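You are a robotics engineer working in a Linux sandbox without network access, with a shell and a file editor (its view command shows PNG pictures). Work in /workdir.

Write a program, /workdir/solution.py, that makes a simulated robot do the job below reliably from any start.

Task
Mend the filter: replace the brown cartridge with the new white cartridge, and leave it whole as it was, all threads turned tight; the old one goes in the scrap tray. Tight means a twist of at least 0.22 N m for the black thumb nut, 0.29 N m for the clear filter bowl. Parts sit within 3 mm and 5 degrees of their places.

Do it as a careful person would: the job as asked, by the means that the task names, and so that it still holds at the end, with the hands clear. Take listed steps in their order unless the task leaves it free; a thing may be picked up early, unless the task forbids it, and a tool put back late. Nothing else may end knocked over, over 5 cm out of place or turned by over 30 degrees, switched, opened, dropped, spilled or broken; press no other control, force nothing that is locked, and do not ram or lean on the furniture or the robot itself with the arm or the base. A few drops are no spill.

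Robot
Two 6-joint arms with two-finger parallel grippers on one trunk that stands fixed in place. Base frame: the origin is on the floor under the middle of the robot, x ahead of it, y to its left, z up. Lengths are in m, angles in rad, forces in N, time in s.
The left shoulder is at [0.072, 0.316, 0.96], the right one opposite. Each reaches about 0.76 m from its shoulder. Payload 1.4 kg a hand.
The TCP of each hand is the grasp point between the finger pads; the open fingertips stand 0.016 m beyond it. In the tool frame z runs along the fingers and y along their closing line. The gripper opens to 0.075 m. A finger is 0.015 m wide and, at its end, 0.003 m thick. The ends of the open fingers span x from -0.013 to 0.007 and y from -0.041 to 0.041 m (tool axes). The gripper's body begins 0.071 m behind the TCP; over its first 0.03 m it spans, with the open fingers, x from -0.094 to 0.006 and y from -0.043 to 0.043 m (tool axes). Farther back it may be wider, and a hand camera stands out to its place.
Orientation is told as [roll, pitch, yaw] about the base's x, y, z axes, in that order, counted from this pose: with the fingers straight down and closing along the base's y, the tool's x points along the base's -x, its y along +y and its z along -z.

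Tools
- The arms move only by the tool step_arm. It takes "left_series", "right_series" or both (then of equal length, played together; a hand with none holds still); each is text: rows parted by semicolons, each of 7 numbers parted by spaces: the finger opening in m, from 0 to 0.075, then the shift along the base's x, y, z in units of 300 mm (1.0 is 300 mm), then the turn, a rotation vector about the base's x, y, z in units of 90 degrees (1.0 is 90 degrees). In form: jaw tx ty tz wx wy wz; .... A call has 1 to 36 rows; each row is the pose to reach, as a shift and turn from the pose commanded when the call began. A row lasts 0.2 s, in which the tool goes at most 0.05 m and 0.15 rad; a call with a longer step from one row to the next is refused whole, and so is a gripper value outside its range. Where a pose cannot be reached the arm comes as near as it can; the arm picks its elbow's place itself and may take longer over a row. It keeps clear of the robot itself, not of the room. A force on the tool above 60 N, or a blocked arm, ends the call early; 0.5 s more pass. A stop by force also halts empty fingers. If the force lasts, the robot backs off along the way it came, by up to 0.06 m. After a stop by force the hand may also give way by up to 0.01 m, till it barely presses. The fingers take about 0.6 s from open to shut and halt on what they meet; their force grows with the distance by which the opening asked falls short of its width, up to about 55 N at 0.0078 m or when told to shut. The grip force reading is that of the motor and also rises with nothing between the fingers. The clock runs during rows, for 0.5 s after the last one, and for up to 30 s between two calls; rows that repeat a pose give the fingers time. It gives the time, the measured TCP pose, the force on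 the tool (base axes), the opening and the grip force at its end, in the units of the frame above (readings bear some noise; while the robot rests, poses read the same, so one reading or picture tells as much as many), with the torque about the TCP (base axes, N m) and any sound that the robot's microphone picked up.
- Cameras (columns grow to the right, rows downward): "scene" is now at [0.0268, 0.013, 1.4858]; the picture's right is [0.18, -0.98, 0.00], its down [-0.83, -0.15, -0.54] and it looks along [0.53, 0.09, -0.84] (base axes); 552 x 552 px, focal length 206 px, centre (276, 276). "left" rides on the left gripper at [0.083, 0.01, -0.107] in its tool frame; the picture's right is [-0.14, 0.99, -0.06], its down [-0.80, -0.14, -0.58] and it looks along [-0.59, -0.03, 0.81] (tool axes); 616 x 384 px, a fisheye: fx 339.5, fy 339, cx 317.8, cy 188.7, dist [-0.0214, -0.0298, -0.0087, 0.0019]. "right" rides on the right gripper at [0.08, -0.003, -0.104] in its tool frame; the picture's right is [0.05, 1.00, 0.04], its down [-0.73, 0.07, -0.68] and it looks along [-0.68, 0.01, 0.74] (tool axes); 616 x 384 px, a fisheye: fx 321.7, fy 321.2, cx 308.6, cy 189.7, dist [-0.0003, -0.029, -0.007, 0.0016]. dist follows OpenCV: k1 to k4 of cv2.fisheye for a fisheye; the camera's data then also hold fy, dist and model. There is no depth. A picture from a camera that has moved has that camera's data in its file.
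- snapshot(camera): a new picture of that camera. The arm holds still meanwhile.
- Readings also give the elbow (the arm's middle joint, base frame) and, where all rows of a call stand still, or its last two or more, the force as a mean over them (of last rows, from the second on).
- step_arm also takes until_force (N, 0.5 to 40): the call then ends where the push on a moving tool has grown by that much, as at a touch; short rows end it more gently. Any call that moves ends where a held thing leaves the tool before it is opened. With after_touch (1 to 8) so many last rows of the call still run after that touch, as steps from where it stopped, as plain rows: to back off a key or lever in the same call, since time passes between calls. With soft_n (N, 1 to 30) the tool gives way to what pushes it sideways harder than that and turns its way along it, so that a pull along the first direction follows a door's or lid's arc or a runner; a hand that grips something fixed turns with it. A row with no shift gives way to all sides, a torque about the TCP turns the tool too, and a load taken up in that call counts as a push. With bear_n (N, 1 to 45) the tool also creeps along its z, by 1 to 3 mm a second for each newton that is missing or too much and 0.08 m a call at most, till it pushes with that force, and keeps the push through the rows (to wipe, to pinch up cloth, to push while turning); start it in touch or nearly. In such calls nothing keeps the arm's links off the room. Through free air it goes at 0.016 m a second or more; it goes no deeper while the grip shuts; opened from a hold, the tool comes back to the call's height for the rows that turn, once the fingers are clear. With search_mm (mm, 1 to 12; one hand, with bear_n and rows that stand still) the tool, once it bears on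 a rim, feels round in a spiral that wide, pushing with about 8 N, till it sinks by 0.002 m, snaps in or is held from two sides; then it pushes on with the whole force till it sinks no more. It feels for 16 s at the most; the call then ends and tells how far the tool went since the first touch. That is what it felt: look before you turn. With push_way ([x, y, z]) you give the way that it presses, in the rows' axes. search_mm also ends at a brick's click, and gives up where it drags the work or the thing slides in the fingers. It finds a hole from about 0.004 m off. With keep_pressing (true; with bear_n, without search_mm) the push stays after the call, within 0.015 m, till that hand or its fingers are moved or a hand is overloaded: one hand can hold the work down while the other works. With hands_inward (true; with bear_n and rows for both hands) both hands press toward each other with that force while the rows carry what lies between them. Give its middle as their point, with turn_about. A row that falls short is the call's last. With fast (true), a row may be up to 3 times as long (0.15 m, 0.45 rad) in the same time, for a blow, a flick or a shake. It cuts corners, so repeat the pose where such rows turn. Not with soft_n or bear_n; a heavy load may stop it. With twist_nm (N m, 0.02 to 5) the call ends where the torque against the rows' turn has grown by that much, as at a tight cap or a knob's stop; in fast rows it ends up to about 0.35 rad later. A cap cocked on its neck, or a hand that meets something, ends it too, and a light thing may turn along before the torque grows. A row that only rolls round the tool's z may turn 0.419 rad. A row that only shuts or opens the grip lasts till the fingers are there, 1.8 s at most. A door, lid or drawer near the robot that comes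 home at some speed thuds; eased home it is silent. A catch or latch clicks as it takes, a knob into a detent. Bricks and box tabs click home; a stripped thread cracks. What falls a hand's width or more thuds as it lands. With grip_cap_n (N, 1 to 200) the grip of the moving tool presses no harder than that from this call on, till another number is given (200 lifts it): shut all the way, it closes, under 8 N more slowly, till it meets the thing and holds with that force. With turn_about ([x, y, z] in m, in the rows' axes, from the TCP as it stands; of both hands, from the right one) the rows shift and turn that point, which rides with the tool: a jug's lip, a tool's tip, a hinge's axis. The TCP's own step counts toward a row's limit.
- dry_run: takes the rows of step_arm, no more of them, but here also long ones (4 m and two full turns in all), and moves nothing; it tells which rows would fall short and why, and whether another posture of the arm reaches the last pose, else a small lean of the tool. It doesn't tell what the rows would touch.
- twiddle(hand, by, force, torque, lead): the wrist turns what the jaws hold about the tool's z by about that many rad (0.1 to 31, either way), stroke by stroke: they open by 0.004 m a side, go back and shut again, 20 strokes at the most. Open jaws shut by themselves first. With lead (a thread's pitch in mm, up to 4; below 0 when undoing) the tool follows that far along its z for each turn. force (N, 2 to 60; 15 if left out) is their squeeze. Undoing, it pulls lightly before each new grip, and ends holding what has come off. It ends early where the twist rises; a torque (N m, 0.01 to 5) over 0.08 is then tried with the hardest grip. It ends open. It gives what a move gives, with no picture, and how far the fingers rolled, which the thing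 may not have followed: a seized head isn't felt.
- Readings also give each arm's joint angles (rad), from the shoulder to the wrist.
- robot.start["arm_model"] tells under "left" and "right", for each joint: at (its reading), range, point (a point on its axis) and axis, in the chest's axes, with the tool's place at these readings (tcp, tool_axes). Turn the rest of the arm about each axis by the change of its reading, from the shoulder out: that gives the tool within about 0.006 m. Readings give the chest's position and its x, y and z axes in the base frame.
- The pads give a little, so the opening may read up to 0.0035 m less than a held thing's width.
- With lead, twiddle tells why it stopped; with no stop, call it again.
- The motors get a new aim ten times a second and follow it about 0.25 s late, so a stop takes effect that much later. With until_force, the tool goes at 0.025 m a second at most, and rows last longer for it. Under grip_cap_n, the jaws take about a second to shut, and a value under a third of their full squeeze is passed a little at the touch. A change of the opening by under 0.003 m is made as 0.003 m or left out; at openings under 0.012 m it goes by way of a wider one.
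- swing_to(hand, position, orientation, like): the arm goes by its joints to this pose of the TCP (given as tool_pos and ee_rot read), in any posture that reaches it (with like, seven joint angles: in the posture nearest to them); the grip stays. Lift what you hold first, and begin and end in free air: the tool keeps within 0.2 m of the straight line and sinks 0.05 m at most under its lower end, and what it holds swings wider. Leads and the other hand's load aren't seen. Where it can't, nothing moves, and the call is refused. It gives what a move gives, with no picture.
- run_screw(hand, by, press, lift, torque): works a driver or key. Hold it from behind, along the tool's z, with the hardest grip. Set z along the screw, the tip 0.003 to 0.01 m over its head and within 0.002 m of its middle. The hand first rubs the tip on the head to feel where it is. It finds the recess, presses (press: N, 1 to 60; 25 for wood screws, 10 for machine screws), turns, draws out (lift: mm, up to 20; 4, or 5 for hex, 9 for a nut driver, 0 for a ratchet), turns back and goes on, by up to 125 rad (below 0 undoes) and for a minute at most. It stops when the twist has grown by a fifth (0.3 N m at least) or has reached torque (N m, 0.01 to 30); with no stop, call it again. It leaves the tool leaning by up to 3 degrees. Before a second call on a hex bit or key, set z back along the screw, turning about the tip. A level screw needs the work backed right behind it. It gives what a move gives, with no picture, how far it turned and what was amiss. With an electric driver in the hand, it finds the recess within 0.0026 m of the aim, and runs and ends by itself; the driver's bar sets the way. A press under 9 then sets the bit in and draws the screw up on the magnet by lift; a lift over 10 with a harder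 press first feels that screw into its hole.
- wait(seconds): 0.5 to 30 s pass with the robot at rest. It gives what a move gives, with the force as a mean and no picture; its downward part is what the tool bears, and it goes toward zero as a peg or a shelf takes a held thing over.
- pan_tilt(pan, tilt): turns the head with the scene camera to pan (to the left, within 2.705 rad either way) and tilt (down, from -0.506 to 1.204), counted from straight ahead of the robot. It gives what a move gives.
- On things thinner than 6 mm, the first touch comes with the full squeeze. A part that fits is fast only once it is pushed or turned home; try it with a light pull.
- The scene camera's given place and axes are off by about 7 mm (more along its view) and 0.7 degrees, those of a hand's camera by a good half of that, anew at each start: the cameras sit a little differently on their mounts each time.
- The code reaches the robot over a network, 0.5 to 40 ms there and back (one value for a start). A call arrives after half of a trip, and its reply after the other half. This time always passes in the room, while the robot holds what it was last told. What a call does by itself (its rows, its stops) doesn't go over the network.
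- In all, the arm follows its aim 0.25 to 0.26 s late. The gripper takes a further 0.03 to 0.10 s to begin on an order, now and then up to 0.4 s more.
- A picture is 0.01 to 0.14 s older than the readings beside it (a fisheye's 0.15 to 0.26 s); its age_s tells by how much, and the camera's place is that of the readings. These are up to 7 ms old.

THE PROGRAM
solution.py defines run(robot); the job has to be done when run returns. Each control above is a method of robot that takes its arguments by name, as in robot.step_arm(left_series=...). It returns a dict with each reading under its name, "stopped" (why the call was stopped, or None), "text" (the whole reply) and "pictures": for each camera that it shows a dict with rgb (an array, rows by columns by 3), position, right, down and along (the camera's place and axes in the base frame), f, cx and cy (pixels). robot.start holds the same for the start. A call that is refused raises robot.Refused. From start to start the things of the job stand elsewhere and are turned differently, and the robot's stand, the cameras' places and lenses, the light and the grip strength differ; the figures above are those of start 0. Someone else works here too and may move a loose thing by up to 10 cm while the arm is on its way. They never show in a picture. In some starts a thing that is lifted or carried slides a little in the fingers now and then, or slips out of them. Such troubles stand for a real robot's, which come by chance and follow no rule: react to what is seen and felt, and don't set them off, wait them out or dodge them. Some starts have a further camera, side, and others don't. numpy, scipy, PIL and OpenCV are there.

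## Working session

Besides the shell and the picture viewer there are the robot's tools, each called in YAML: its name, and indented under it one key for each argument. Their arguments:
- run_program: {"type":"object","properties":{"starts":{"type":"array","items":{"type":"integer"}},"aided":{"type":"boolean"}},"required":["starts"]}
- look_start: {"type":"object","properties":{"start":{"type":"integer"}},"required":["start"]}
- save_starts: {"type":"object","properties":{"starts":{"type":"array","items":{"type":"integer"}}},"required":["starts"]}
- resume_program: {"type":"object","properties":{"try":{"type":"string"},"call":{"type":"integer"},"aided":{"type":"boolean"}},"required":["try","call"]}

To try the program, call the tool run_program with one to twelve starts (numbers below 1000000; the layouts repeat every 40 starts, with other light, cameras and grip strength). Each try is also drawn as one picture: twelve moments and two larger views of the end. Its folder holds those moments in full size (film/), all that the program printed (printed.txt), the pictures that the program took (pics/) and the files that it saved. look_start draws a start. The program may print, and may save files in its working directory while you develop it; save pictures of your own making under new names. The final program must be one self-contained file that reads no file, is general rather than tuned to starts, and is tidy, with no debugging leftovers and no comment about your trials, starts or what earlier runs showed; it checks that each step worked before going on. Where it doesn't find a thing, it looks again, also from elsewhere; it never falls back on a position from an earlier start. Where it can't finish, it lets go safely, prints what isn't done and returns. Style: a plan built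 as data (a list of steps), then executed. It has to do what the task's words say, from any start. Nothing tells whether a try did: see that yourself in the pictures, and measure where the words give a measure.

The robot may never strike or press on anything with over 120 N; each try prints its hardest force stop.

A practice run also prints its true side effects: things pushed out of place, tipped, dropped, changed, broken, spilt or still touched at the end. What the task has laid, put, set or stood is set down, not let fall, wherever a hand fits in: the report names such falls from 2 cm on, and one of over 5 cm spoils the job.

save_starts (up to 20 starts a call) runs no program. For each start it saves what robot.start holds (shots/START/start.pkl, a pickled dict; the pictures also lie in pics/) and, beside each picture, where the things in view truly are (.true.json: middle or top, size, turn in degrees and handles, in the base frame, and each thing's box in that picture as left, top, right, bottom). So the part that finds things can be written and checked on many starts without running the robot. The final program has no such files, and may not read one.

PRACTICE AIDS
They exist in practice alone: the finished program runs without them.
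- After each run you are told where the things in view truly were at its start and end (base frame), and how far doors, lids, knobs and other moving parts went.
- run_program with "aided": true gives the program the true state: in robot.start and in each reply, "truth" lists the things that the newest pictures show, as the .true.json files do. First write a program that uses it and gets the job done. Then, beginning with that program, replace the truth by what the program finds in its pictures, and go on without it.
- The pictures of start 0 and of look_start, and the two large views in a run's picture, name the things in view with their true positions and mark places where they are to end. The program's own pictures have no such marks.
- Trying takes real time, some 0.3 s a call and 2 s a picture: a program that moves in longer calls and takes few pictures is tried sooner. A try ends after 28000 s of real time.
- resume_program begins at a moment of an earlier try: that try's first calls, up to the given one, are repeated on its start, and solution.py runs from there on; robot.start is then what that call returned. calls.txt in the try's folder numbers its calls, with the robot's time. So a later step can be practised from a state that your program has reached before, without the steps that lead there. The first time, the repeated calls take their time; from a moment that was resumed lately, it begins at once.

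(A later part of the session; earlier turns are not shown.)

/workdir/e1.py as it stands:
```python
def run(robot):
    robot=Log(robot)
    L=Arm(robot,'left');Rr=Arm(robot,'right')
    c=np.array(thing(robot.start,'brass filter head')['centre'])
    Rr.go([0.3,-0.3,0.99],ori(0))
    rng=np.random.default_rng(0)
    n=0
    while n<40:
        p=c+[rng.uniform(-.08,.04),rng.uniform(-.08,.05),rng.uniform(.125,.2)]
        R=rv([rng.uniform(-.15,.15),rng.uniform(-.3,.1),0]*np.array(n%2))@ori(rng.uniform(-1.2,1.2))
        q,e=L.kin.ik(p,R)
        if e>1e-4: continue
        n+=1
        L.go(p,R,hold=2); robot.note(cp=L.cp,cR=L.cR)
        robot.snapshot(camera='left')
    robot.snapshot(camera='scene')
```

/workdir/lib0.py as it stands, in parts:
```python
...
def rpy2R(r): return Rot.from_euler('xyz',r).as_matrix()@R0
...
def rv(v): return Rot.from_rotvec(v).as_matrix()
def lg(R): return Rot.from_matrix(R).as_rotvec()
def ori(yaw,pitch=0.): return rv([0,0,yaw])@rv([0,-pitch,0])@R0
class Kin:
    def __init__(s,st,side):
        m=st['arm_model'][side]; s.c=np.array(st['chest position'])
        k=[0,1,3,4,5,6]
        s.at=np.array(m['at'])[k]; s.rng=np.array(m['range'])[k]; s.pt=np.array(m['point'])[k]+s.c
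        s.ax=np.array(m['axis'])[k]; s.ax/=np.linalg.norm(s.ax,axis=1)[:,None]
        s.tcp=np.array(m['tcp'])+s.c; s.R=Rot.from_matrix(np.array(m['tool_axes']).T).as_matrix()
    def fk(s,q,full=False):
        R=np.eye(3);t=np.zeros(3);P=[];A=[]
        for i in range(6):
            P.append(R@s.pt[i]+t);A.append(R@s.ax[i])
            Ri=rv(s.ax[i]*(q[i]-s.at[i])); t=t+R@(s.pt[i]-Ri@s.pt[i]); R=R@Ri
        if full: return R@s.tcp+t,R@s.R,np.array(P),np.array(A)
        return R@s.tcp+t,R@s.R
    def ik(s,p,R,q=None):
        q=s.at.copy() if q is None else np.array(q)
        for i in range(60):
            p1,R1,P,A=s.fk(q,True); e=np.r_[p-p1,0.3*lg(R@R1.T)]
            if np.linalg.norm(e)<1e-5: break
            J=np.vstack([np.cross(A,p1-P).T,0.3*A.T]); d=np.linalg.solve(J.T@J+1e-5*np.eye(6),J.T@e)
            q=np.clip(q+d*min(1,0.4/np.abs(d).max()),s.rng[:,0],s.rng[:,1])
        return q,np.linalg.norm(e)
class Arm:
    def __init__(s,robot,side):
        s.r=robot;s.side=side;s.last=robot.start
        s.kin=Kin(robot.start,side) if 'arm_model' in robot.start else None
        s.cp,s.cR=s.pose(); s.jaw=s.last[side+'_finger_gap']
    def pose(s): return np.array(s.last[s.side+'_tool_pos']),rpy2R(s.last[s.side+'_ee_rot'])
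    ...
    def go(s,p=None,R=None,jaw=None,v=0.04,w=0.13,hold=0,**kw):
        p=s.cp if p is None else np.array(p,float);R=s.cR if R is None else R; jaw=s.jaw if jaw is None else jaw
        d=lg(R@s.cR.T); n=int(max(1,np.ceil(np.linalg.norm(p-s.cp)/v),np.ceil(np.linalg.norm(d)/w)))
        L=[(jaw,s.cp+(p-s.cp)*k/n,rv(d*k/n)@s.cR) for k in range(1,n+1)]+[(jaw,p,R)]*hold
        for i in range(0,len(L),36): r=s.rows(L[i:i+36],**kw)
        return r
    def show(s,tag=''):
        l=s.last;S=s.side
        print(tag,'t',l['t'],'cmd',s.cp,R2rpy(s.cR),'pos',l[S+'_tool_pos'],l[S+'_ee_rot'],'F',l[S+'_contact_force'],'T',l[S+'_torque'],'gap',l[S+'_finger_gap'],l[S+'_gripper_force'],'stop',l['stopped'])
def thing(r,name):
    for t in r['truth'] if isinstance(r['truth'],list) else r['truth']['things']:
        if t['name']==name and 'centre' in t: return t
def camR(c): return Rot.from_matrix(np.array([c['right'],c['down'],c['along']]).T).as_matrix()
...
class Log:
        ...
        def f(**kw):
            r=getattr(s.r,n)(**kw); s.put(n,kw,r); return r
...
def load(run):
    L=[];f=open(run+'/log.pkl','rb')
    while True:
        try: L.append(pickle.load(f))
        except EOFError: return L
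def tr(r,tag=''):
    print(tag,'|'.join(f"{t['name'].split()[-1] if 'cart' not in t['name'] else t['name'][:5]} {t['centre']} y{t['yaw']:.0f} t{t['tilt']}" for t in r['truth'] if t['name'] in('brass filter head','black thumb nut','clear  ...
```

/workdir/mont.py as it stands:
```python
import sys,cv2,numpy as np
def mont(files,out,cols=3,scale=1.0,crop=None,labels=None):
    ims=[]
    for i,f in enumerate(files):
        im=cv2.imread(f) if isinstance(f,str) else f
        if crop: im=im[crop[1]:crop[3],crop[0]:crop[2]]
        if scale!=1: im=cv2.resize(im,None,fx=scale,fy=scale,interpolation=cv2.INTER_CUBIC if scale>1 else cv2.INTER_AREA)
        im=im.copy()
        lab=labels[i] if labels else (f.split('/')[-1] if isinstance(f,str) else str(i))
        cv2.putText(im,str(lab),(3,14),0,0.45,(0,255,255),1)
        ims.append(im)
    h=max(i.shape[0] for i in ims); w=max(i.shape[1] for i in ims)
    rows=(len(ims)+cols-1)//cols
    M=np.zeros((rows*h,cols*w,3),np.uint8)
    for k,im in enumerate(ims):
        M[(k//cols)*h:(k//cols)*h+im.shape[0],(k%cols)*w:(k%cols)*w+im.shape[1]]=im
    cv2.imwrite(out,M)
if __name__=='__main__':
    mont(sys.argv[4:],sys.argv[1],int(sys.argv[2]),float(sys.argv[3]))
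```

```bash
cd /workdir; sed -i "s/s.jaw=s.last\[side+'_finger_gap'\]/s.jaw=min(0.075,s.last[side+'_finger_gap'])/" lib0.py; cat lib0.py e1.py > solution.py; cat > an1.py <<'E'
from lib0 import *
import sys
L=load(sys.argv[1]); st=L[0][2]; K=Kin(st,'left')
D=[];T=[];E=[];Q=[]
for i,(n,kw,r) in enumerate(L):
    if n=='note':
        r=L[i-1][2]; q=np.array(r['left_joint angles'])[[0,1,3,4,5,6]]
        p,R,P,A=K.fk(q,True); E.append(np.r_[p-r['left_tool_pos'],lg(R@rpy2R(r['left_ee_rot']).T)])
        qc,e=K.ik(kw['cp'],kw['cR'],q)
        J=np.vstack([np.cross(A,p-P).T,A.T]); F=np.r_[r.get('left_mean force',r['left_contact_force']),r['left_torque']]
        D.append(qc-q);T.append(-J.T@F);Q.append(q)
D,T,E,Q=map(np.array,(D,T,E,Q))
print('fk err',E.mean(0),E.std(0))
for j in range(6):
    a=np.polyfit(D[:,j],T[:,j],1); print(j,'kp',a,'res',np.std(T[:,j]-np.polyval(a,D[:,j])))
dq=np.diff(Q,axis=0)
for j in range(6):
    print(j,'up',D[1:,j][dq[:,j]>0.03].mean().round(4),D[1:,j][dq[:,j]>0.03].std().round(4),'down',D[1:,j][dq[:,j]<-0.03].mean().round(4),D[1:,j][dq[:,j]<-0.03].std().round(4))
for i in range(1,10): print(dq[i-1].round(2),D[i].round(3))
E
python3 an1.py runs/006_start0
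```

```text
fk err [ 0.      0.0002 -0.0002  0.0002  0.0001  0.0001] [0.0003 0.0002 0.0002 0.001  0.0014 0.001 ]
0 kp [30.7575 -0.0897] res 0.2151078589841392
1 kp [-33.2483  -0.2136] res 0.6475363740488572
2 kp [133.8748   0.1318] res 0.8865180339581072
3 kp [-56.3294   0.1514] res 1.4779039218120915
4 kp [ 1.2026 -0.0087] res 0.15046294288273598
5 kp [3.3233 0.0404] res 0.16606318154551608
0 up 0.007 0.0018 down -0.0041 0.002
1 up 0.0165 0.0024 down -0.0184 0.0031
2 up 0.0126 0.0036 down -0.0132 0.0103
3 up 0.0093 0.0051 down -0.0122 0.0033
4 up 0.01 0.0017 down -0.0091 0.0056
5 up 0.0115 0.0021 down -0.0126 0.002
[ 0.1   0.02 -0.13  0.16  0.12 -2.05] [ 0.008 -0.021  0.012 -0.01   0.011 -0.012]
[ 0.04  0.21 -0.44  0.15 -0.11  1.31] [ 0.009  0.022 -0.023  0.012 -0.009  0.01 ]
[-0.18 -0.31  0.7  -0.39 -0.11  0.06] [-0.003 -0.025  0.019 -0.016 -0.013  0.01 ]
[ 0.05  0.14 -0.52  0.37  0.09  0.07] [ 0.007  0.016 -0.017  0.009  0.012  0.012]
[ 0.12 -0.02  0.3  -0.34  0.08 -0.68] [ 0.008 -0.021  0.012 -0.01   0.013 -0.009]
[-0.19 -0.03 -0.17  0.28 -0.05 -0.17] [-0.002 -0.017 -0.019  0.012 -0.012 -0.013]
[ 0.16 -0.14  0.31 -0.37  0.12  0.85] [ 0.007 -0.015  0.007 -0.008  0.01   0.013]
[-0.08 -0.13  0.06  0.25 -0.12 -1.41] [-0.004 -0.014  0.01   0.011 -0.007 -0.011]
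[ 0.32 -0.01  0.09 -0.26  0.13  0.28] [ 0.004  0.012  0.016 -0.013  0.013  0.01 ]
```

run_program:
  starts: [3]
  aided: true

```text
start 3: the program ran to its end; ended at 100 s after 82 calls; force stops 0; side effects: none; picture: runs/007_start3/film.png
truly, at the start (base frame, m): brass filter head middle [0.442, 0.244, 0.797], turned -109.0 degrees; white cartridge middle [0.444, -0.353, 0.778], turned -122.0 degrees; black thumb nut middle [0.442, 0.244, 0.849], turned -109.0 degrees; clear filter bowl middle [0.442, 0.244, 0.822], turned -109.0 degrees; brown cartridge middle [0.442, 0.244, 0.813], turned -109.0 degrees; scrap tray top [0.513, -0.007, 0.744], turned -38.0 degrees; scrap tray middle [0.513, -0.007, 0.753], turned -38.0 degrees
truly, at the end (base frame, m): brass filter head middle [0.442, 0.244, 0.797], turned -109.0 degrees; white cartridge middle [0.444, -0.353, 0.778], turned -122.0 degrees; black thumb nut middle [0.442, 0.244, 0.849], turned -109.0 degrees; clear filter bowl middle [0.442, 0.244, 0.822], turned -109.0 degrees; brown cartridge middle [0.442, 0.244, 0.813], turned -109.0 degrees; scrap tray top [0.513, -0.007, 0.744], turned -38.0 degrees; scrap tray middle [0.513, -0.007, 0.753], turned -38.0 degrees; filter parts tray middle [0.562, -0.332, 0.747], turned -96.0 degrees; filter leaflet middle [0.769, 0.077, 0.877], turned -99.0 degrees
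```

```bash
cd /workdir; cat >> lib0.py <<'E'
def unproj(c,uv):
    uv=np.atleast_2d(np.array(uv,float))
    x=(uv[:,0]-c['cx'])/c['f']; y=(uv[:,1]-c['cy'])/c.get('fy',c['f'])
    if c.get('model')!='fisheye':
        d=np.c_[x,y,np.ones_like(x)]; return d/np.linalg.norm(d,axis=1)[:,None]
    td=np.hypot(x,y)+1e-12; th=td.copy(); k=c['dist']
    for i in range(12): th=td/(1+k[0]*th**2+k[1]*th**4+k[2]*th**6+k[3]*th**8)
    return np.c_[np.sin(th)*x/td,np.sin(th)*y/td,np.cos(th)]
E
cat > ba.py <<'E'
from lib0 import *
import sys,glob,json
from scipy.optimize import least_squares
from scipy.sparse import lil_matrix
run=sys.argv[1]
L=load(run); st=L[0][2]; K=Kin(st,'left')
files=sorted(glob.glob(run+'/pics/*_left.png'))[1:]
cams=[];Q=[];QC=[]
for i,(n,kw,r) in enumerate(L):
    if n=='note':
        q=np.array(L[i-1][2]['left_joint angles'])[[0,1,3,4,5,6]];Q.append(q); cams.append(L[i+1][2]['pictures']['left']); QC.append(K.ik(kw['cp'],kw['cR'],q)[0])
ims=[cv2.imread(f,0) for f in files]; print(len(ims),len(cams))
mx=np.percentile(np.array(ims),85,axis=0); mask=cv2.erode((mx>75).astype('uint8'),np.ones((15,15)))
mask[300:,90:530]=0
sift=cv2.SIFT_create(contrastThreshold=0.015)
F=[sift.detectAndCompute(im,mask) for im in ims]
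B=[unproj(c,np.array([k.pt for k in f[0]])+0.25) for c,f in zip(cams,F)]
N=len(ims); Rs=[camR(c) for c in cams]; Ps=[np.array(c['position']) for c in cams]
bf=cv2.BFMatcher(); I=[];Jx=[];b1=[];b2=[]
for i in range(N):
    for j in range(i+1,N):
        m=[a for a,b in bf.knnMatch(F[i][1],F[j][1],k=2) if a.distance<0.7*b.distance]
        if len(m)<15: continue
        x=B[i][[a.queryIdx for a in m]];y=B[j][[a.trainIdx for a in m]]
        E,inl=cv2.findEssentialMat(x[:,:2]/x[:,2:],y[:,:2]/y[:,2:],np.eye(3),cv2.RANSAC,0.999,0.004)
        if inl is None or inl.sum()<14: continue
        k=inl.ravel()>0
        I+= [i]*k.sum(); Jx+=[j]*k.sum(); b1.append(x[k]); b2.append(y[k])
I=np.array(I);Jx=np.array(Jx);b1=np.vstack(b1);b2=np.vstack(b2); print(len(I),np.bincount(np.r_[I,Jx]))
pickle.dump((I,Jx,b1,b2,cams,Q,QC,st),open(run+'/m.pkl','wb'))
E
time python3 ba.py runs/006_start0;  python3 ba.py runs/007_start3
cat > ba2.py <<'E'
from lib0 import *
import sys
from scipy.optimize import least_squares
from scipy.sparse import lil_matrix
run=sys.argv[1]
I,Jx,b1,b2,cams,Q,QC,st=pickle.load(open(run+'/m.pkl','rb')); K=Kin(st,'left');N=len(cams);Q=np.array(Q);QC=np.array(QC)
Rs=np.array([camR(c) for c in cams]); Ps=np.array([c['position'] for c in cams])
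Js=[];RT=[]
for q,p in zip(Q,Ps):
    _,R,P,A=K.fk(q,True); Js.append(np.vstack([np.cross(A,p-P).T,A.T]));RT.append(R)
Js=np.array(Js);RT=np.array(RT)
def poses(x):
    d=x[:6*N].reshape(N,6)+x[6*N:6*N+6]; tw=np.einsum('nij,nj->ni',Js,d)
    return Ps+tw[:,:3]+RT@x[-6:-3], rv(tw[:,3:]+RT@x[-3:])@Rs
def res(x):
    P,R=poses(x)
    u=np.einsum('nij,nj->ni',R[I],b1);v=np.einsum('nij,nj->ni',R[Jx],b2);t=P[Jx]-P[I]
    a=np.cross(t,u);b=np.cross(t,v)
    e=(a*v).sum(1)/np.sqrt((a*a).sum(1)+(b*b).sum(1))*330/0.5
    e=np.sign(e)*np.sqrt(C*C*np.log1p((e/C)**2))*0.5
    return np.r_[e,x[:6*N]/0.02,x[6*N:6*N+6]/0.03,x[-6:-3]/0.003,x[-3:]/0.005]
x=np.zeros(6*N+12)
for C in [30,10,3,1,1,1]:
  for it in range(2):
    r=res(x);J=np.array([(res(x+1e-6*np.eye(len(x))[k])-r)/1e-6 for k in range(len(x))]).T
    x-=0.8*np.linalg.solve(J.T@J,J.T@r)
print(np.median(np.abs(res(x)[:len(I)])))
cov=np.linalg.inv(J.T@J)
print('off',x[6*N:6*N+6],'sd',np.sqrt(np.diag(cov))[6*N:6*N+6],'cam',x[-6:])
d=x[:6*N].reshape(N,6); print('std',d.std(0))
import matplotlib; matplotlib.use('Agg'); import matplotlib.pyplot as plt
fig,ax=plt.subplots(3,6,figsize=(18,8))
for j in range(6):
    ax[0,j].plot((QC-Q)[:,j],d[:,j],'.');ax[1,j].scatter(Q[:,j],d[:,j],c=np.sign((QC-Q)[:,j]));ax[2,j].scatter(Q[:,5],d[:,j],c=np.arange(N)%2)
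plt.tight_layout();plt.savefig(sys.argv[2],dpi=80)
E
time python3 ba2.py runs/006_start0 v/a.png
```

```text
40 40
53866 [1820 2612 3397 1737 2812 2804 2612 3236 3022 3062 2004 2823 2559 2614 2696 1584 2576 2597 2275 3500 2765 2392 2869 2674 1832 3992 3217 3205 2578 2786 2394
 2658 2768 2900 2362 3333 2627 2778 2510 2750]
40 40
22624 [ 625  858 1209 1328 1240 1595 1281 1714 1516 1150  463 1110 1199  403  864  948 1219 1293 1032 1302  808 1315 1230 1177 1000 1467 1196 1477  928 1415 1156
  780 1528 1230  891 1517  718 1270 1200  596]
0.17210127566455088
off [-0.0023 -0.0005 -0.0146 -0.0334  0.0055 -0.0476] sd [0.0297 0.0174 0.0156 0.0156 0.0159 0.0106] cam [-0.001   0.0046 -0.0009 -0.0028 -0.0025  0.0013]
std [0.0025 0.0044 0.007  0.0072 0.0034 0.0062]
real	0m19.046s
user	0m23.853s
sys	0m0.348s
Traceback (most recent call last):
  File "/workdir/ba2.py", line 31, in <module>
    import matplotlib; matplotlib.use('Agg'); import matplotlib.pyplot as plt
    ^^^^^^^^^^^^^^^^^
ModuleNotFoundError: No module named 'matplotlib'

real	0m26.827s
user	0m27.527s
sys	0m1.229s
```

```bash
cd /workdir; cat >> mont.py <<'E'
def plot(x,y,c=None,w=300,h=200,line=False):
    im=np.full((h,w,3),255,np.uint8); x=np.array(x,float);y=np.array(y,float)
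    fx=lambda v:int(30+(w-40)*(v-x.min())/(np.ptp(x)+1e-12)); fy=lambda v:int(h-20-(h-40)*(v-y.min())/(np.ptp(y)+1e-12))
    col=[(255,0,0),(0,0,255),(0,150,0),(0,0,0),(200,0,200),(0,160,220)]
    for i in range(len(x)):
        cv2.circle(im,(fx(x[i]),fy(y[i])),2,col[0 if c is None else int(c[i])%6],-1)
        if line and i: cv2.line(im,(fx(x[i-1]),fy(y[i-1])),(fx(x[i]),fy(y[i])),(150,150,150))
    for t,p in [(y.max(),(0,28)),(y.min(),(0,h-22)),(x.min(),(25,h-4)),(x.max(),(w-50,h-4))]: cv2.putText(im,'%.4g'%t,p,0,0.35,(0,0,0))
    cv2.rectangle(im,(0,0),(w-1,h-1),(0,0,0)); return im
E
python3 - <<'E'
s=open('/workdir/ba2.py').read()
s=s[:s.index('import matplotlib')]+'''
from mont import *
pickle.dump((x,poses(x)),open(run+'/x.pkl','wb'))
ims=[plot((QC-Q)[:,j],d[:,j]) for j in range(6)]+[plot(Q[:,j],d[:,j],(QC-Q)[:,j]>0) for j in range(6)]+[plot(Q[:,5],d[:,j],np.arange(N)%2) for j in range(6)]
mont(ims,sys.argv[2],6,labels=['']*18)
'''
open('/workdir/ba2.py','w').write(s)
E
python3 ba2.py runs/006_start0 v/a.png; python3 ba2.py runs/007_start3 v/b.png; python3 mont.py v/c.png 1 1 v/a.png v/b.png
```

```text
0.17210127566455088
off [-0.0023 -0.0005 -0.0146 -0.0334  0.0055 -0.0476] sd [0.0297 0.0174 0.0156 0.0156 0.0159 0.0106] cam [-0.001   0.0046 -0.0009 -0.0028 -0.0025  0.0013]
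std [0.0025 0.0044 0.007  0.0072 0.0034 0.0062]
0.2138097480715044
off [ 0.0358 -0.053  -0.0657  0.0589  0.0459  0.0278] sd [0.0284 0.0181 0.0144 0.0155 0.016  0.0101] cam [-0.0101  0.0014 -0.0056 -0.0005  0.0075 -0.0006]
std [0.0114 0.0161 0.0365 0.0367 0.0083 0.0155]
```

View /workdir/v/c.png

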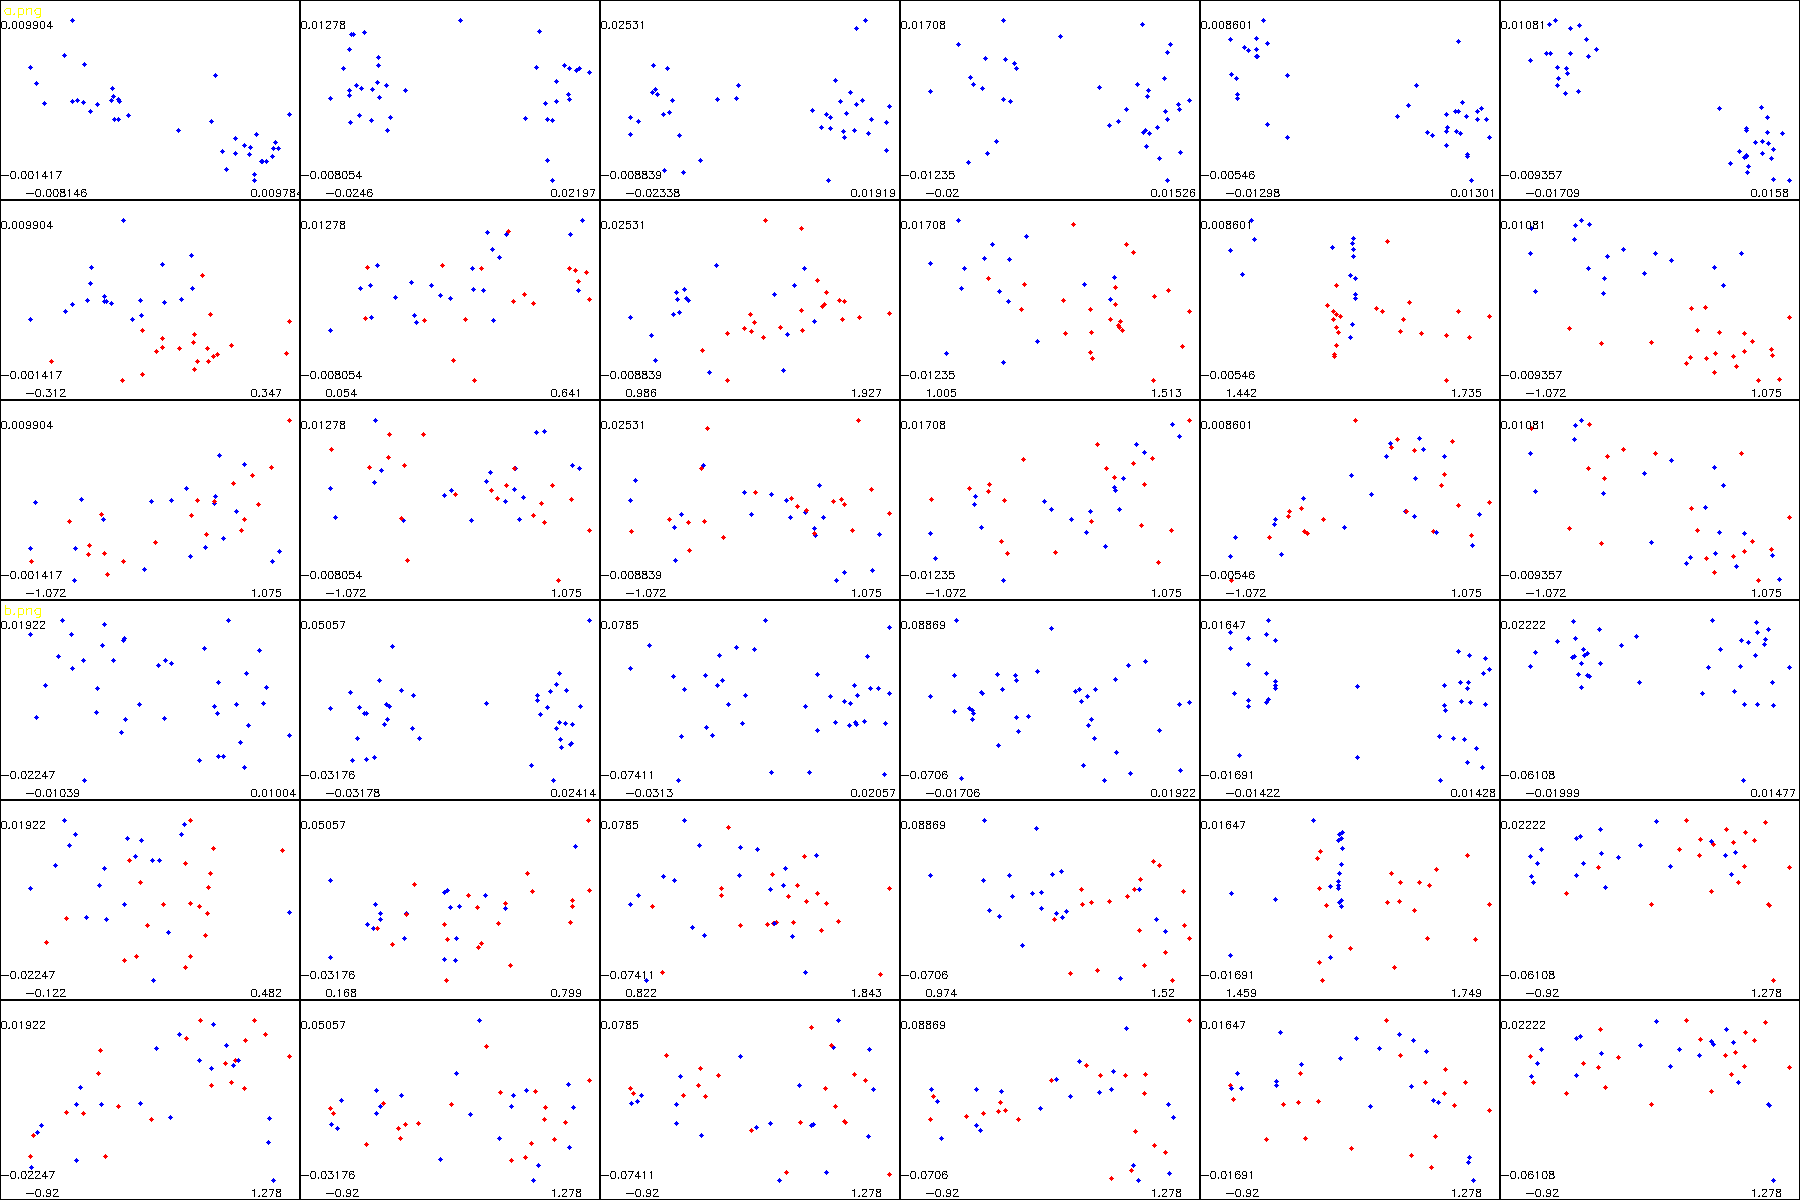

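```bash
cd /workdir; cat > an2.py <<'E'
from lib0 import *
import sys
L=load(sys.argv[1]); st=L[0][2]; K=Kin(st,'left')
A_=[];b=[]
for i,(n,kw,r) in enumerate(L):
    if n=='note':
        r=L[i-1][2]; q=np.array(r['left_joint angles'])[[0,1,3,4,5,6]]
        p,R,P,A=K.fk(q,True); 
        qc,e=K.ik(kw['cp'],kw['cR'],q)
        J=np.vstack([np.cross(A,p-P).T,A.T]); F=np.r_[r.get('left_mean force',r['left_contact_force']),r['left_torque']]
        A_.append(-np.linalg.inv(J.T)*(qc-q));b.append(F)
A_=np.array(A_);b=np.array(b)
for sl in [slice(0,3),slice(3,6),slice(5,6)]:
    M=A_[:,sl].reshape(-1,6);y=b[:,sl].ravel();k=np.linalg.lstsq(M,y,rcond=None)[0];print(k,np.std(y),np.std(y-M@k))
E
python3 an2.py runs/006_start0;python3 an2.py runs/007_start3; python3 an1.py runs/007_start3 | grep up
cat > e1.py <<'E'
def settle(A,p,R,n=3):
    A.go(p,R)
    for i in range(n):
        q,Q=A.pose()
        A.go(A.cp+(p-q)*0.8,rv(0.8*lg(R@Q.T))@A.cR)
def run(robot):
    robot=Log(robot)
    L=Arm(robot,'left');Rr=Arm(robot,'right')
    c=np.array(thing(robot.start,'brass filter head')['centre'])
    z=thing(robot.start,'clear filter bowl')['foot_top_z'][1]
    settle(L,np.array([c[0],c[1],z+0.04]),ori(0))
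    settle(L,np.array([c[0],c[1],z-0.035]),ori(0))
    L.go(jaw=0.03,grip_cap_n=20); L.show('grip')
    L.go(jaw=0.0,grip_cap_n=200); L.show('grip')
    r=L.go(bear_n=25,hold=10); L.show('bear'); print(r['text'][-500:]); tr(r)
    tr(robot.snapshot(camera='left'))
    for i in range(8):
        r=L.go(R=rv([0,0,0.06])@L.cR,w=0.03,bear_n=25); L.show('turn'); tr(robot.snapshot(camera='left'))
E
cat lib0.py e1.py > solution.py
```

```text
[42.4704 51.3141 40.5843 -3.9902  0.7     1.9083] 4.415963642161118 1.141719457680319
[ 2.0329  0.7205 -0.8687  4.8763  5.8914  4.2356] 0.06797625198062432 0.03134157399702154
[ 1.5994  0.8683  1.8993 -5.314   4.2646  5.3428] 0.06674578638386097 0.025360841560561297
[39.0548 60.7565 27.0916  3.0515 36.2506  1.0331] 5.033017881257283 1.760032161602989
[ 3.7879  1.116  -1.1026  4.4081  6.0992  3.7525] 0.0692457379354298 0.03478990748064056
[ 14.8598  -1.7589   3.3339 -10.8025   5.2629   4.48  ] 0.05839306465668676 0.026879834525930638
0 up 0.0044 0.0033 down -0.0052 0.003
1 up 0.0139 0.0117 down -0.021 0.0043
2 up 0.0114 0.0085 down -0.0099 0.0132
3 up 0.0071 0.0076 down -0.0086 0.0051
4 up 0.0112 0.0033 down -0.0114 0.0018
5 up 0.0092 0.0031 down -0.0131 0.0034
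```

run_program:
  starts: [0]
  aided: true

```text
start 0: the program ran to its end; ended at 21 s after 28 calls; force stops 0; side effects: filter bowl is still touched; picture: runs/008_start0/film.png
truly, at the start (base frame, m): brass filter head middle [0.416, 0.303, 0.798], turned -51.0 degrees; white cartridge middle [0.545, -0.204, 0.779], turned 4.0 degrees; black thumb nut middle [0.416, 0.303, 0.853], turned 0.0 degrees; clear filter bowl middle [0.416, 0.303, 0.824], turned -51.0 degrees; brown cartridge middle [0.416, 0.303, 0.815], turned -51.0 degrees; scrap tray top [0.473, 0.138, 0.744], turned 73.0 degrees; scrap tray middle [0.473, 0.138, 0.752], turned 73.0 degrees; hall door middle [-0.225, 0.616, 1.005], turned to 0.0 degrees (shut 0.0, open 100.0)
truly, at the end (base frame, m): brass filter head middle [0.42, 0.307, 0.798], turned -28.0 degrees; white cartridge middle [0.545, -0.204, 0.779], turned 4.0 degrees; black thumb nut middle [0.42, 0.307, 0.853], turned 23.0 degrees; clear filter bowl middle [0.42, 0.307, 0.824], turned -28.0 degrees; brown cartridge middle [0.42, 0.306, 0.815], turned -28.0 degrees; scrap tray top [0.473, 0.138, 0.744], turned 73.0 degrees; scrap tray middle [0.473, 0.138, 0.752], turned 73.0 degrees; filter leaflet middle [0.682, 0.356, 0.87], turned -70.0 degrees
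truly, parts that move: hall door turns from 0 (shut) to 100 (open) degrees: 0 at the start, 0 to 0 on the way, 0 at the end
.303, 0.815] y-51 t0
turn t 15.2 cmd [0.41   0.3033 0.8297] [0.0012 0.0288 0.1104] pos [0.4163, 0.3037, 0.8344] [0.0, -0.01, 0.051] F [2.1, 0.0, 25.8] T [-0.11, -0.01, -0.4] gap 0.0557 54.4 stop None
 head [0.415, 0.303, 0.798] y-49 t0|white [0.545, -0.204, 0.779] y4 t0|nut [0.415, 0.303, 0.853] y2 t0|bowl [0.415, 0.303, 0.824] y-49 t0|brown [0.415, 0.303, 0.815] y-49 t0
turn t 16.2 cmd [0.41   0.3033 0.8297] [0.0012 0.0288 0.1704] pos [0.4161, 0.3039, 0.8342] [0.0, -0.012, 0.11] F [2.6, -0.3, 24.9] T [0.15, 0.23, -0.41] gap 0.0557 54.4 stop None
 head [0.416, 0.303, 0.798] y-45 t0|white [0.545, -0.204, 0.779] y4 t0|nut [0.416, 0.303, 0.853] y6 t0|bowl [0.416, 0.303, 0.824] y-45 t0|brown [0.415, 0.303, 0.815] y-45 t0
turn t 17.3 cmd [0.41   0.3033 0.8297] [0.0012 0.0288 0.2304] pos [0.4171, 0.3041, 0.8345] [0.002, -0.014, 0.171] F [0.8, -0.2, 26.1] T [0.18, 0.2, -0.39] gap 0.0557 55.0 stop None
 head [0.416, 0.304, 0.798] y-42 t0|white [0.545, -0.204, 0.779] y4 t0|nut [0.416, 0.304, 0.853] y9 t0|bowl [0.416, 0.304, 0.824] y-42 t0|brown [0.416, 0.304, 0.815] y-42 t0
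turn t 18.3 cmd [0.41   0.3033 0.8297] [0.0012 0.0288 0.2904] pos [0.4177, 0.3048, 0.8343] [0.003, -0.016, 0.227] F [1.4, 0.4, 26.9] T [0.23, 0.17, -0.44] gap 0.0557 54.7 stop None
 head [0.417, 0.304, 0.798] y-39 t0|white [0.545, -0.204, 0.779] y4 t0|nut [0.417, 0.304, 0.853] y12 t0|bowl [0.417, 0.304, 0.824] y-39 t0|brown [0.417, 0.304, 0.815] y-39 t0
turn t 19.3 cmd [0.41   0.3033 0.8297] [0.0012 0.0288 0.3504] pos [0.4182, 0.3053, 0.8336] [0.005, -0.019, 0.288] F [2.2, 0.0, 27.1] T [0.4, 0.25, -0.41] gap 0.0557 55.0 stop None
 head [0.418, 0.305, 0.798] y-35 t0|white [0.545, -0.204, 0.779] y4 t0|nut [0.418, 0.305, 0.853] y16 t0|bowl [0.418, 0.305, 0.824] y-35 t0|brown [0.418, 0.305, 0.815] y-35 t0
turn t 20.3 cmd [0.41   0.3033 0.8297] [0.0012 0.0288 0.4104] pos [0.4187, 0.3061, 0.8335] [0.005, -0.026, 0.353] F [2.7, -1.0, 26.7] T [0.44, 0.32, -0.34] gap 0.0557 54.6 stop None
 head [0.419, 0.306, 0.798] y-32 t0|white [0.545, -0.204, 0.779] y4 t0|nut [0.419, 0.306, 0.853] y19 t0|bowl [0.419, 0.306, 0.824] y-32 t0|brown [0.419, 0.305, 0.815] y-32 t0
turn t 21.3 cmd [0.41   0.3033 0.8297] [0.0012 0.0288 0.4704] pos [0.4198, 0.307, 0.8332] [0.007, -0.031, 0.413] F [3.8, -1.2, 26.5] T [0.6, 0.42, -0.3] gap 0.0557 55.0 stop None
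 head [0.42, 0.307, 0.798] y-28 t0|white [0.545, -0.204, 0.779] y4 t0|nut [0.42, 0.307, 0.853] y23 t0|bowl [0.42, 0.307, 0.824] y-28 t0|brown [0.42, 0.306, 0.815] y-28 t0
```

```bash
cd /workdir; sed 's/cmd.*pos/pos/; s/|white.*|bowl/|bowl/; s/|brown.*//' runs/008_start0/printed.txt | head -30
```

```text
grip t 9.7 pos [0.4163, 0.3029, 0.8362] [-0.002, -0.001, -0.004] F [0.2, 0.1, 1.9] T [0.0, -0.05, 0.03] gap 0.056 15.7 stop None
grip t 10.5 pos [0.4163, 0.3029, 0.8362] [-0.002, -0.001, -0.004] F [0.4, 0.7, 1.6] T [0.0, -0.05, 0.07] gap 0.0557 54.8 stop None
bear t 13.2 pos [0.4163, 0.3027, 0.8345] [-0.002, -0.011, -0.003] F [3.3, -0.2, 24.2] T [-0.25, 0.3, 0.09] gap 0.0557 55.3 stop None
.0, -0.007, 0.018]
right_contact_force: [-1.3, 0.6, 1.2]
right_mean force: [0.04, 0.05, 0.05]
right_torque: [-0.02, -0.03, -0.02]
right_finger_gap: 0.075
right_gripper_force: 0.0
right_joint angles: [0.902, 0.559, 0.0, 1.056, 1.522, 1.576, 0.885]
right_elbow: [0.1591, -0.174, 1.1838]
left joints allow a turn about the tool's z of: [2.094, -2.094]
chest position: [-0.0002, -0.0001, 0.9599]
chest axes: [[1.0, 0.0, 0.0003], [0.0, 1.0, 0.0002], [-0.0003, -0.0002, 1.0]]
head pan, tilt: [0.176, 1.002]
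 head [0.416, 0.303, 0.798] y-51 t0|bowl [0.416, 0.303, 0.824] y-51 t0
 head [0.416, 0.303, 0.798] y-51 t0|bowl [0.416, 0.303, 0.824] y-51 t0
turn t 14.2 pos [0.4164, 0.3039, 0.8344] [-0.001, -0.01, 0.004] F [2.8, 0.9, 25.2] T [-0.28, 0.16, -0.35] gap 0.0557 54.6 stop None
 head [0.416, 0.303, 0.798] y-51 t0|bowl [0.416, 0.303, 0.824] y-51 t0
turn t 15.2 pos [0.4163, 0.3037, 0.8344] [0.0, -0.01, 0.051] F [2.1, 0.0, 25.8] T [-0.11, -0.01, -0.4] gap 0.0557 54.4 stop None
 head [0.415, 0.303, 0.798] y-49 t0|bowl [0.415, 0.303, 0.824] y-49 t0
turn t 16.2 pos [0.4161, 0.3039, 0.8342] [0.0, -0.012, 0.11] F [2.6, -0.3, 24.9] T [0.15, 0.23, -0.41] gap 0.0557 54.4 stop None
 head [0.416, 0.303, 0.798] y-45 t0|bowl [0.416, 0.303, 0.824] y-45 t0
turn t 17.3 pos [0.4171, 0.3041, 0.8345] [0.002, -0.014, 0.171] F [0.8, -0.2, 26.1] T [0.18, 0.2, -0.39] gap 0.0557 55.0 stop None
 head [0.416, 0.304, 0.798] y-42 t0|bowl [0.416, 0.304, 0.824] y-42 t0
turn t 18.3 pos [0.4177, 0.3048, 0.8343] [0.003, -0.016, 0.227] F [1.4, 0.4, 26.9] T [0.23, 0.17, -0.44] gap 0.0557 54.7 stop None
 head [0.417, 0.304, 0.798] y-39 t0|bowl [0.417, 0.304, 0.824] y-39 t0
turn t 19.3 pos [0.4182, 0.3053, 0.8336] [0.005, -0.019, 0.288] F [2.2, 0.0, 27.1] T [0.4, 0.25, -0.41] gap 0.0557 55.0 stop None
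 head [0.418, 0.305, 0.798] y-35 t0|bowl [0.418, 0.305, 0.824] y-35 t0
turn t 20.3 pos [0.4187, 0.3061, 0.8335] [0.005, -0.026, 0.353] F [2.7, -1.0, 26.7] T [0.44, 0.32, -0.34] gap 0.0557 54.6 stop None
```

```bash
cd /workdir; cat > e1.py <<'E'
import sys
def settle(A,p,R,n=3):
    A.go(p,R)
    for i in range(n):
        q,Q=A.pose()
        A.go(A.cp+(p-q)*0.8,rv(0.8*lg(R@Q.T))@A.cR)
def run(robot):
    sys.stdout=open('out.txt','w')
    robot=Log(robot)
    L=Arm(robot,'left');Rr=Arm(robot,'right')
    c=np.array(thing(robot.start,'brass filter head')['centre'])
    z=thing(robot.start,'clear filter bowl')['foot_top_z'][1]
    Rr.go([0.3,-0.25,0.99],ori(0))
    a=np.arctan2(c[1]-.3,c[0]-.06)-1.2
    settle(L,np.array([c[0],c[1],z+0.04]),ori(a))
    settle(L,np.array([c[0],c[1],z-0.035]),ori(a))
    L.go(jaw=0.03,grip_cap_n=20)
    L.go(jaw=0.0,grip_cap_n=200)
    def turn(s,n,F):
      for i in range(n):
        r=L.go(R=rv([0,0,0.04*s])@L.cR,w=0.03,bear_n=F); t=robot.snapshot(camera='left')
        h=thing(t,'brass filter head');b=thing(t,'clear filter bowl')
        print(F,s,r['left_contact_force'],r['left_torque'][2],r['left_ee_rot'][2],'head',h['yaw'],h['tilt'],'bowl-head',b['yaw']-h['yaw'],r['stopped'])
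    L.go(bear_n=15,hold=10); turn(-1,4,15)
    L.go(bear_n=45,hold=10); turn(1,9,45)
    sys.stdout.flush()
E
cat lib0.py e1.py > solution.py
```

```text
(no output)
```

run_program:
  starts: [0,3,11,12,15,29,30,33]
  aided: true

```text
start 0: the program ran to its end; ended at 31 s after 39 calls; force stops 0; side effects: filter bowl is still touched; picture: runs/009_start0/film.png
truly, at the start (base frame, m): brass filter head middle [0.416, 0.303, 0.798], turned -51.0 degrees; white cartridge middle [0.545, -0.204, 0.779], turned 4.0 degrees; black thumb nut middle [0.416, 0.303, 0.853], turned 0.0 degrees; clear filter bowl middle [0.416, 0.303, 0.824], turned -51.0 degrees; brown cartridge middle [0.416, 0.303, 0.815], turned -51.0 degrees; scrap tray top [0.473, 0.138, 0.744], turned 73.0 degrees; scrap tray middle [0.473, 0.138, 0.752], turned 73.0 degrees; hall door middle [-0.225, 0.616, 1.005], turned to 0.0 degrees (shut 0.0, open 100.0)
truly, at the end (base frame, m): brass filter head middle [0.417, 0.309, 0.799], turned -46.0 degrees; white cartridge middle [0.545, -0.204, 0.779], turned 4.0 degrees; black thumb nut middle [0.416, 0.309, 0.854], turned 5.0 degrees; clear filter bowl middle [0.416, 0.309, 0.825], turned -46.0 degrees; brown cartridge middle [0.416, 0.308, 0.816], turned -46.0 degrees; scrap tray top [0.473, 0.138, 0.744], turned 73.0 degrees; scrap tray middle [0.473, 0.138, 0.752], turned 73.0 degrees; filter leaflet middle [0.682, 0.356, 0.87], turned -70.0 degrees; filter parts tray middle [0.638, -0.126, 0.747], turned -74.0 degrees
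truly, parts that move: hall door turns from 0 (shut) to 100 (open) degrees: 0 at the start, 0 to 0 on the way, 0 at the end

start 3: the program ran to its end; ended at 31 s after 39 calls; force stops 0; side effects: filter bowl is still touched; picture: runs/009_start3/film.png
truly, at the start (base frame, m): brass filter head middle [0.442, 0.244, 0.797], turned -109.0 degrees; white cartridge middle [0.444, -0.353, 0.778], turned -122.0 degrees; black thumb nut middle [0.442, 0.244, 0.849], turned -109.0 degrees; clear filter bowl middle [0.442, 0.244, 0.822], turned -109.0 degrees; brown cartridge middle [0.442, 0.244, 0.813], turned -109.0 degrees; scrap tray top [0.513, -0.007, 0.744], turned -38.0 degrees; scrap tray middle [0.513, -0.007, 0.753], turned -38.0 degrees
truly, at the end (base frame, m): brass filter head middle [0.441, 0.247, 0.797], turned -102.0 degrees; white cartridge middle [0.444, -0.353, 0.778], turned -122.0 degrees; black thumb nut middle [0.441, 0.247, 0.849], turned -102.0 degrees; clear filter bowl middle [0.441, 0.247, 0.822], turned -100.0 degrees; brown cartridge middle [0.441, 0.247, 0.813], turned -102.0 degrees; scrap tray top [0.513, -0.007, 0.744], turned -38.0 degrees; scrap tray middle [0.513, -0.007, 0.753], turned -38.0 degrees; filter leaflet middle [0.769, 0.077, 0.877], turned -99.0 degrees; filter parts tray middle [0.562, -0.332, 0.747], turned -96.0 degrees

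start 11: the program ran to its end; ended at 30 s after 39 calls; force stops 0; side effects: filter bowl is still touched; picture: runs/009_start11/film.png
truly, at the start (base frame, m): brass filter head middle [0.355, 0.267, 0.792], turned -144.0 degrees; white cartridge middle [0.392, -0.268, 0.774], turned -1.0 degrees; black thumb nut middle [0.355, 0.267, 0.845], turned 179.0 degrees; clear filter bowl middle [0.355, 0.267, 0.817], turned -144.0 degrees; brown cartridge middle [0.355, 0.267, 0.808], turned -144.0 degrees; scrap tray top [0.386, 0.037, 0.741], turned -99.0 degrees; scrap tray middle [0.386, 0.037, 0.75], turned -99.0 degrees; filter parts tray middle [0.495, -0.245, 0.744], turned -114.0 degrees; filter leaflet middle [0.664, 0.153, 0.875], turned -96.0 degrees
truly, at the end (base frame, m): brass filter head middle [0.354, 0.273, 0.793], turned -138.0 degrees; white cartridge middle [0.392, -0.268, 0.774], turned -1.0 degrees; black thumb nut middle [0.352, 0.273, 0.846], turned -175.0 degrees; clear filter bowl middle [0.353, 0.273, 0.818], turned -138.0 degrees; brown cartridge middle [0.354, 0.273, 0.809], turned -138.0 degrees; scrap tray top [0.386, 0.037, 0.741], turned -99.0 degrees; scrap tray middle [0.386, 0.037, 0.75], turned -99.0 degrees; filter parts tray middle [0.495, -0.245, 0.744], turned -114.0 degrees; filter leaflet middle [0.664, 0.153, 0.875], turned -96.0 degrees

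start 12: the program ran to its end; ended at 32 s after 39 calls; force stops 0; side effects: filter bowl is still touched; filter head hangs over the edge; picture: runs/009_start12/film.png
truly, at the start (base frame, m): brass filter head middle [0.486, 0.33, 0.803], turned -111.0 degrees; white cartridge middle [0.551, -0.162, 0.784], turned -98.0 degrees; black thumb nut middle [0.486, 0.33, 0.854], turned -8.0 degrees; clear filter bowl middle [0.486, 0.33, 0.827], turned -111.0 degrees; brown cartridge middle [0.486, 0.33, 0.819], turned -111.0 degrees; scrap tray top [0.493, 0.13, 0.752], turned -96.0 degrees; scrap tray middle [0.493, 0.13, 0.76], turned -96.0 degrees
truly, at the end (base frame, m): brass filter head middle [0.677, 0.375, 0.809], turned -104.0 degrees; white cartridge middle [0.551, -0.162, 0.784], turned -98.0 degrees; black thumb nut middle [0.639, 0.375, 0.843], turned -10.0 degrees; clear filter bowl middle [0.659, 0.375, 0.825], turned -104.0 degrees; brown cartridge middle [0.665, 0.375, 0.819], turned -104.0 degrees; scrap tray top [0.493, 0.13, 0.752], turned -96.0 degrees; filter leaflet middle [0.817, 0.278, 0.886], turned -89.0 degrees; scrap tray middle [0.493, 0.13, 0.76], turned -96.0 degrees; orange t-shirt middle [1.017, 0.149, 0.779], its own corners (two of the hem, then the upper outer ends) [[0.939, 0.137, 0.75], [1.01, 0.152, 0.75], [1.074, 0.056, 0.749], [0.956, 0.221, 0.749]], the middle of its top edge [1.102, 0.133, 0.753], 20% lying open; filter parts tray middle [0.644, -0.124, 0.755], turned -92.0 degrees

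start 15: the program ran to its end; ended at 30 s after 39 calls; force stops 0; side effects: filter bowl is still touched; picture: runs/009_start15/film.png
truly, at the start (base frame, m): brass filter head middle [0.423, 0.315, 0.798], turned -74.0 degrees; white cartridge middle [0.613, -0.159, 0.779], turned -149.0 degrees; black thumb nut middle [0.423, 0.315, 0.85], turned -29.0 degrees; clear filter bowl middle [0.423, 0.315, 0.822], turned -74.0 degrees; brown cartridge middle [0.423, 0.315, 0.814], turned -74.0 degrees; scrap tray top [0.566, 0.138, 0.746], turned 25.0 degrees; scrap tray middle [0.566, 0.138, 0.754], turned 25.0 degrees
truly, at the end (base frame, m): brass filter head middle [0.425, 0.317, 0.798], turned -70.0 degrees; white cartridge middle [0.613, -0.159, 0.779], turned -149.0 degrees; black thumb nut middle [0.425, 0.317, 0.85], turned -25.0 degrees; clear filter bowl middle [0.425, 0.317, 0.822], turned -69.0 degrees; brown cartridge middle [0.425, 0.318, 0.814], turned -70.0 degrees; scrap tray top [0.566, 0.138, 0.746], turned 25.0 degrees; scrap tray middle [0.566, 0.138, 0.754], turned 25.0 degrees; filter leaflet middle [0.739, 0.378, 0.869], turned -76.0 degrees

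start 29: the program ran to its end; ended at 30 s after 39 calls; force stops 0; side effects: filter bowl is still touched; picture: runs/009_start29/film.png
truly, at the start (base frame, m): brass filter head middle [0.45, 0.262, 0.803], turned -38.0 degrees; white cartridge middle [0.49, -0.278, 0.783], turned -135.0 degrees; black thumb nut middle [0.45, 0.262, 0.858], turned -74.0 degrees; clear filter bowl middle [0.45, 0.262, 0.828], turned -38.0 degrees; brown cartridge middle [0.45, 0.262, 0.819], turned -38.0 degrees; scrap tray top [0.432, 0.036, 0.748], turned 19.0 degrees; scrap tray middle [0.432, 0.036, 0.756], turned 19.0 degrees
truly, at the end (base frame, m): brass filter head middle [0.449, 0.266, 0.803], turned -31.0 degrees; white cartridge middle [0.49, -0.278, 0.783], turned -135.0 degrees; black thumb nut middle [0.448, 0.265, 0.859], turned -67.0 degrees; clear filter bowl middle [0.449, 0.266, 0.829], turned -31.0 degrees; brown cartridge middle [0.449, 0.266, 0.82], turned -31.0 degrees; scrap tray top [0.432, 0.036, 0.748], turned 19.0 degrees; filter leaflet middle [0.678, 0.196, 0.882], turned -82.0 degrees; scrap tray middle [0.432, 0.036, 0.756], turned 19.0 degrees; filter parts tray middle [0.606, -0.237, 0.752], turned -93.0 degrees

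start 30: the program ran to its end; ended at 30 s after 39 calls; force stops 0; side effects: filter bowl is still touched; picture: runs/009_start30/film.png
truly, at the start (base frame, m): brass filter head middle [0.375, 0.241, 0.8], turned -125.0 degrees; white cartridge middle [0.365, -0.233, 0.78], turned 49.0 degrees; black thumb nut middle [0.375, 0.241, 0.856], turned -134.0 degrees; clear filter bowl middle [0.375, 0.241, 0.826], turned -125.0 degrees; brown cartridge middle [0.375, 0.241, 0.817], turned -125.0 degrees; scrap tray top [0.375, 0.032, 0.746], turned 170.0 degrees; scrap tray middle [0.375, 0.032, 0.754], turned 170.0 degrees; filter parts tray middle [0.462, -0.224, 0.748], turned -100.0 degrees; filter leaflet middle [0.675, 0.18, 0.865], turned -92.0 degrees
truly, at the end (base frame, m): brass filter head middle [0.375, 0.247, 0.8], turned -119.0 degrees; white cartridge middle [0.365, -0.233, 0.78], turned 49.0 degrees; black thumb nut middle [0.374, 0.247, 0.856], turned -128.0 degrees; clear filter bowl middle [0.374, 0.247, 0.826], turned -119.0 degrees; brown cartridge middle [0.374, 0.247, 0.817], turned -119.0 degrees; scrap tray top [0.375, 0.032, 0.746], turned 170.0 degrees; scrap tray middle [0.375, 0.032, 0.754], turned 170.0 degrees; filter parts tray middle [0.462, -0.224, 0.748], turned -100.0 degrees; filter leaflet middle [0.675, 0.18, 0.865], turned -92.0 degrees

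start 33: the program ran to its end; ended at 31 s after 39 calls; force stops 0; side effects: filter bowl is still touched; picture: runs/009_start33/film.png
truly, at the start (base frame, m): brass filter head middle [0.445, 0.223, 0.79], turned -117.0 degrees; white cartridge middle [0.362, -0.303, 0.772], turned -39.0 degrees; black thumb nut middle [0.445, 0.223, 0.842], turned 112.0 degrees; clear filter bowl middle [0.445, 0.223, 0.815], turned -117.0 degrees; brown cartridge middle [0.445, 0.223, 0.806], turned -117.0 degrees; scrap tray top [0.408, 0.056, 0.739], turned 12.0 degrees; scrap tray middle [0.408, 0.056, 0.748], turned 12.0 degrees; filter parts tray middle [0.439, -0.228, 0.742], turned -102.0 degrees; filter leaflet middle [0.657, 0.136, 0.868], turned -104.0 degrees
truly, at the end (base frame, m): brass filter head middle [0.445, 0.228, 0.79], turned -110.0 degrees; white cartridge middle [0.362, -0.303, 0.772], turned -39.0 degrees; black thumb nut middle [0.445, 0.228, 0.842], turned 119.0 degrees; clear filter bowl middle [0.445, 0.228, 0.815], turned -110.0 degrees; brown cartridge middle [0.445, 0.228, 0.806], turned -110.0 degrees; scrap tray top [0.408, 0.056, 0.739], turned 12.0 degrees; scrap tray middle [0.408, 0.056, 0.748], turned 12.0 degrees; filter leaflet middle [0.657, 0.136, 0.868], turned -104.0 degrees; filter parts tray middle [0.439, -0.228, 0.742], turned -102.0 degrees
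```

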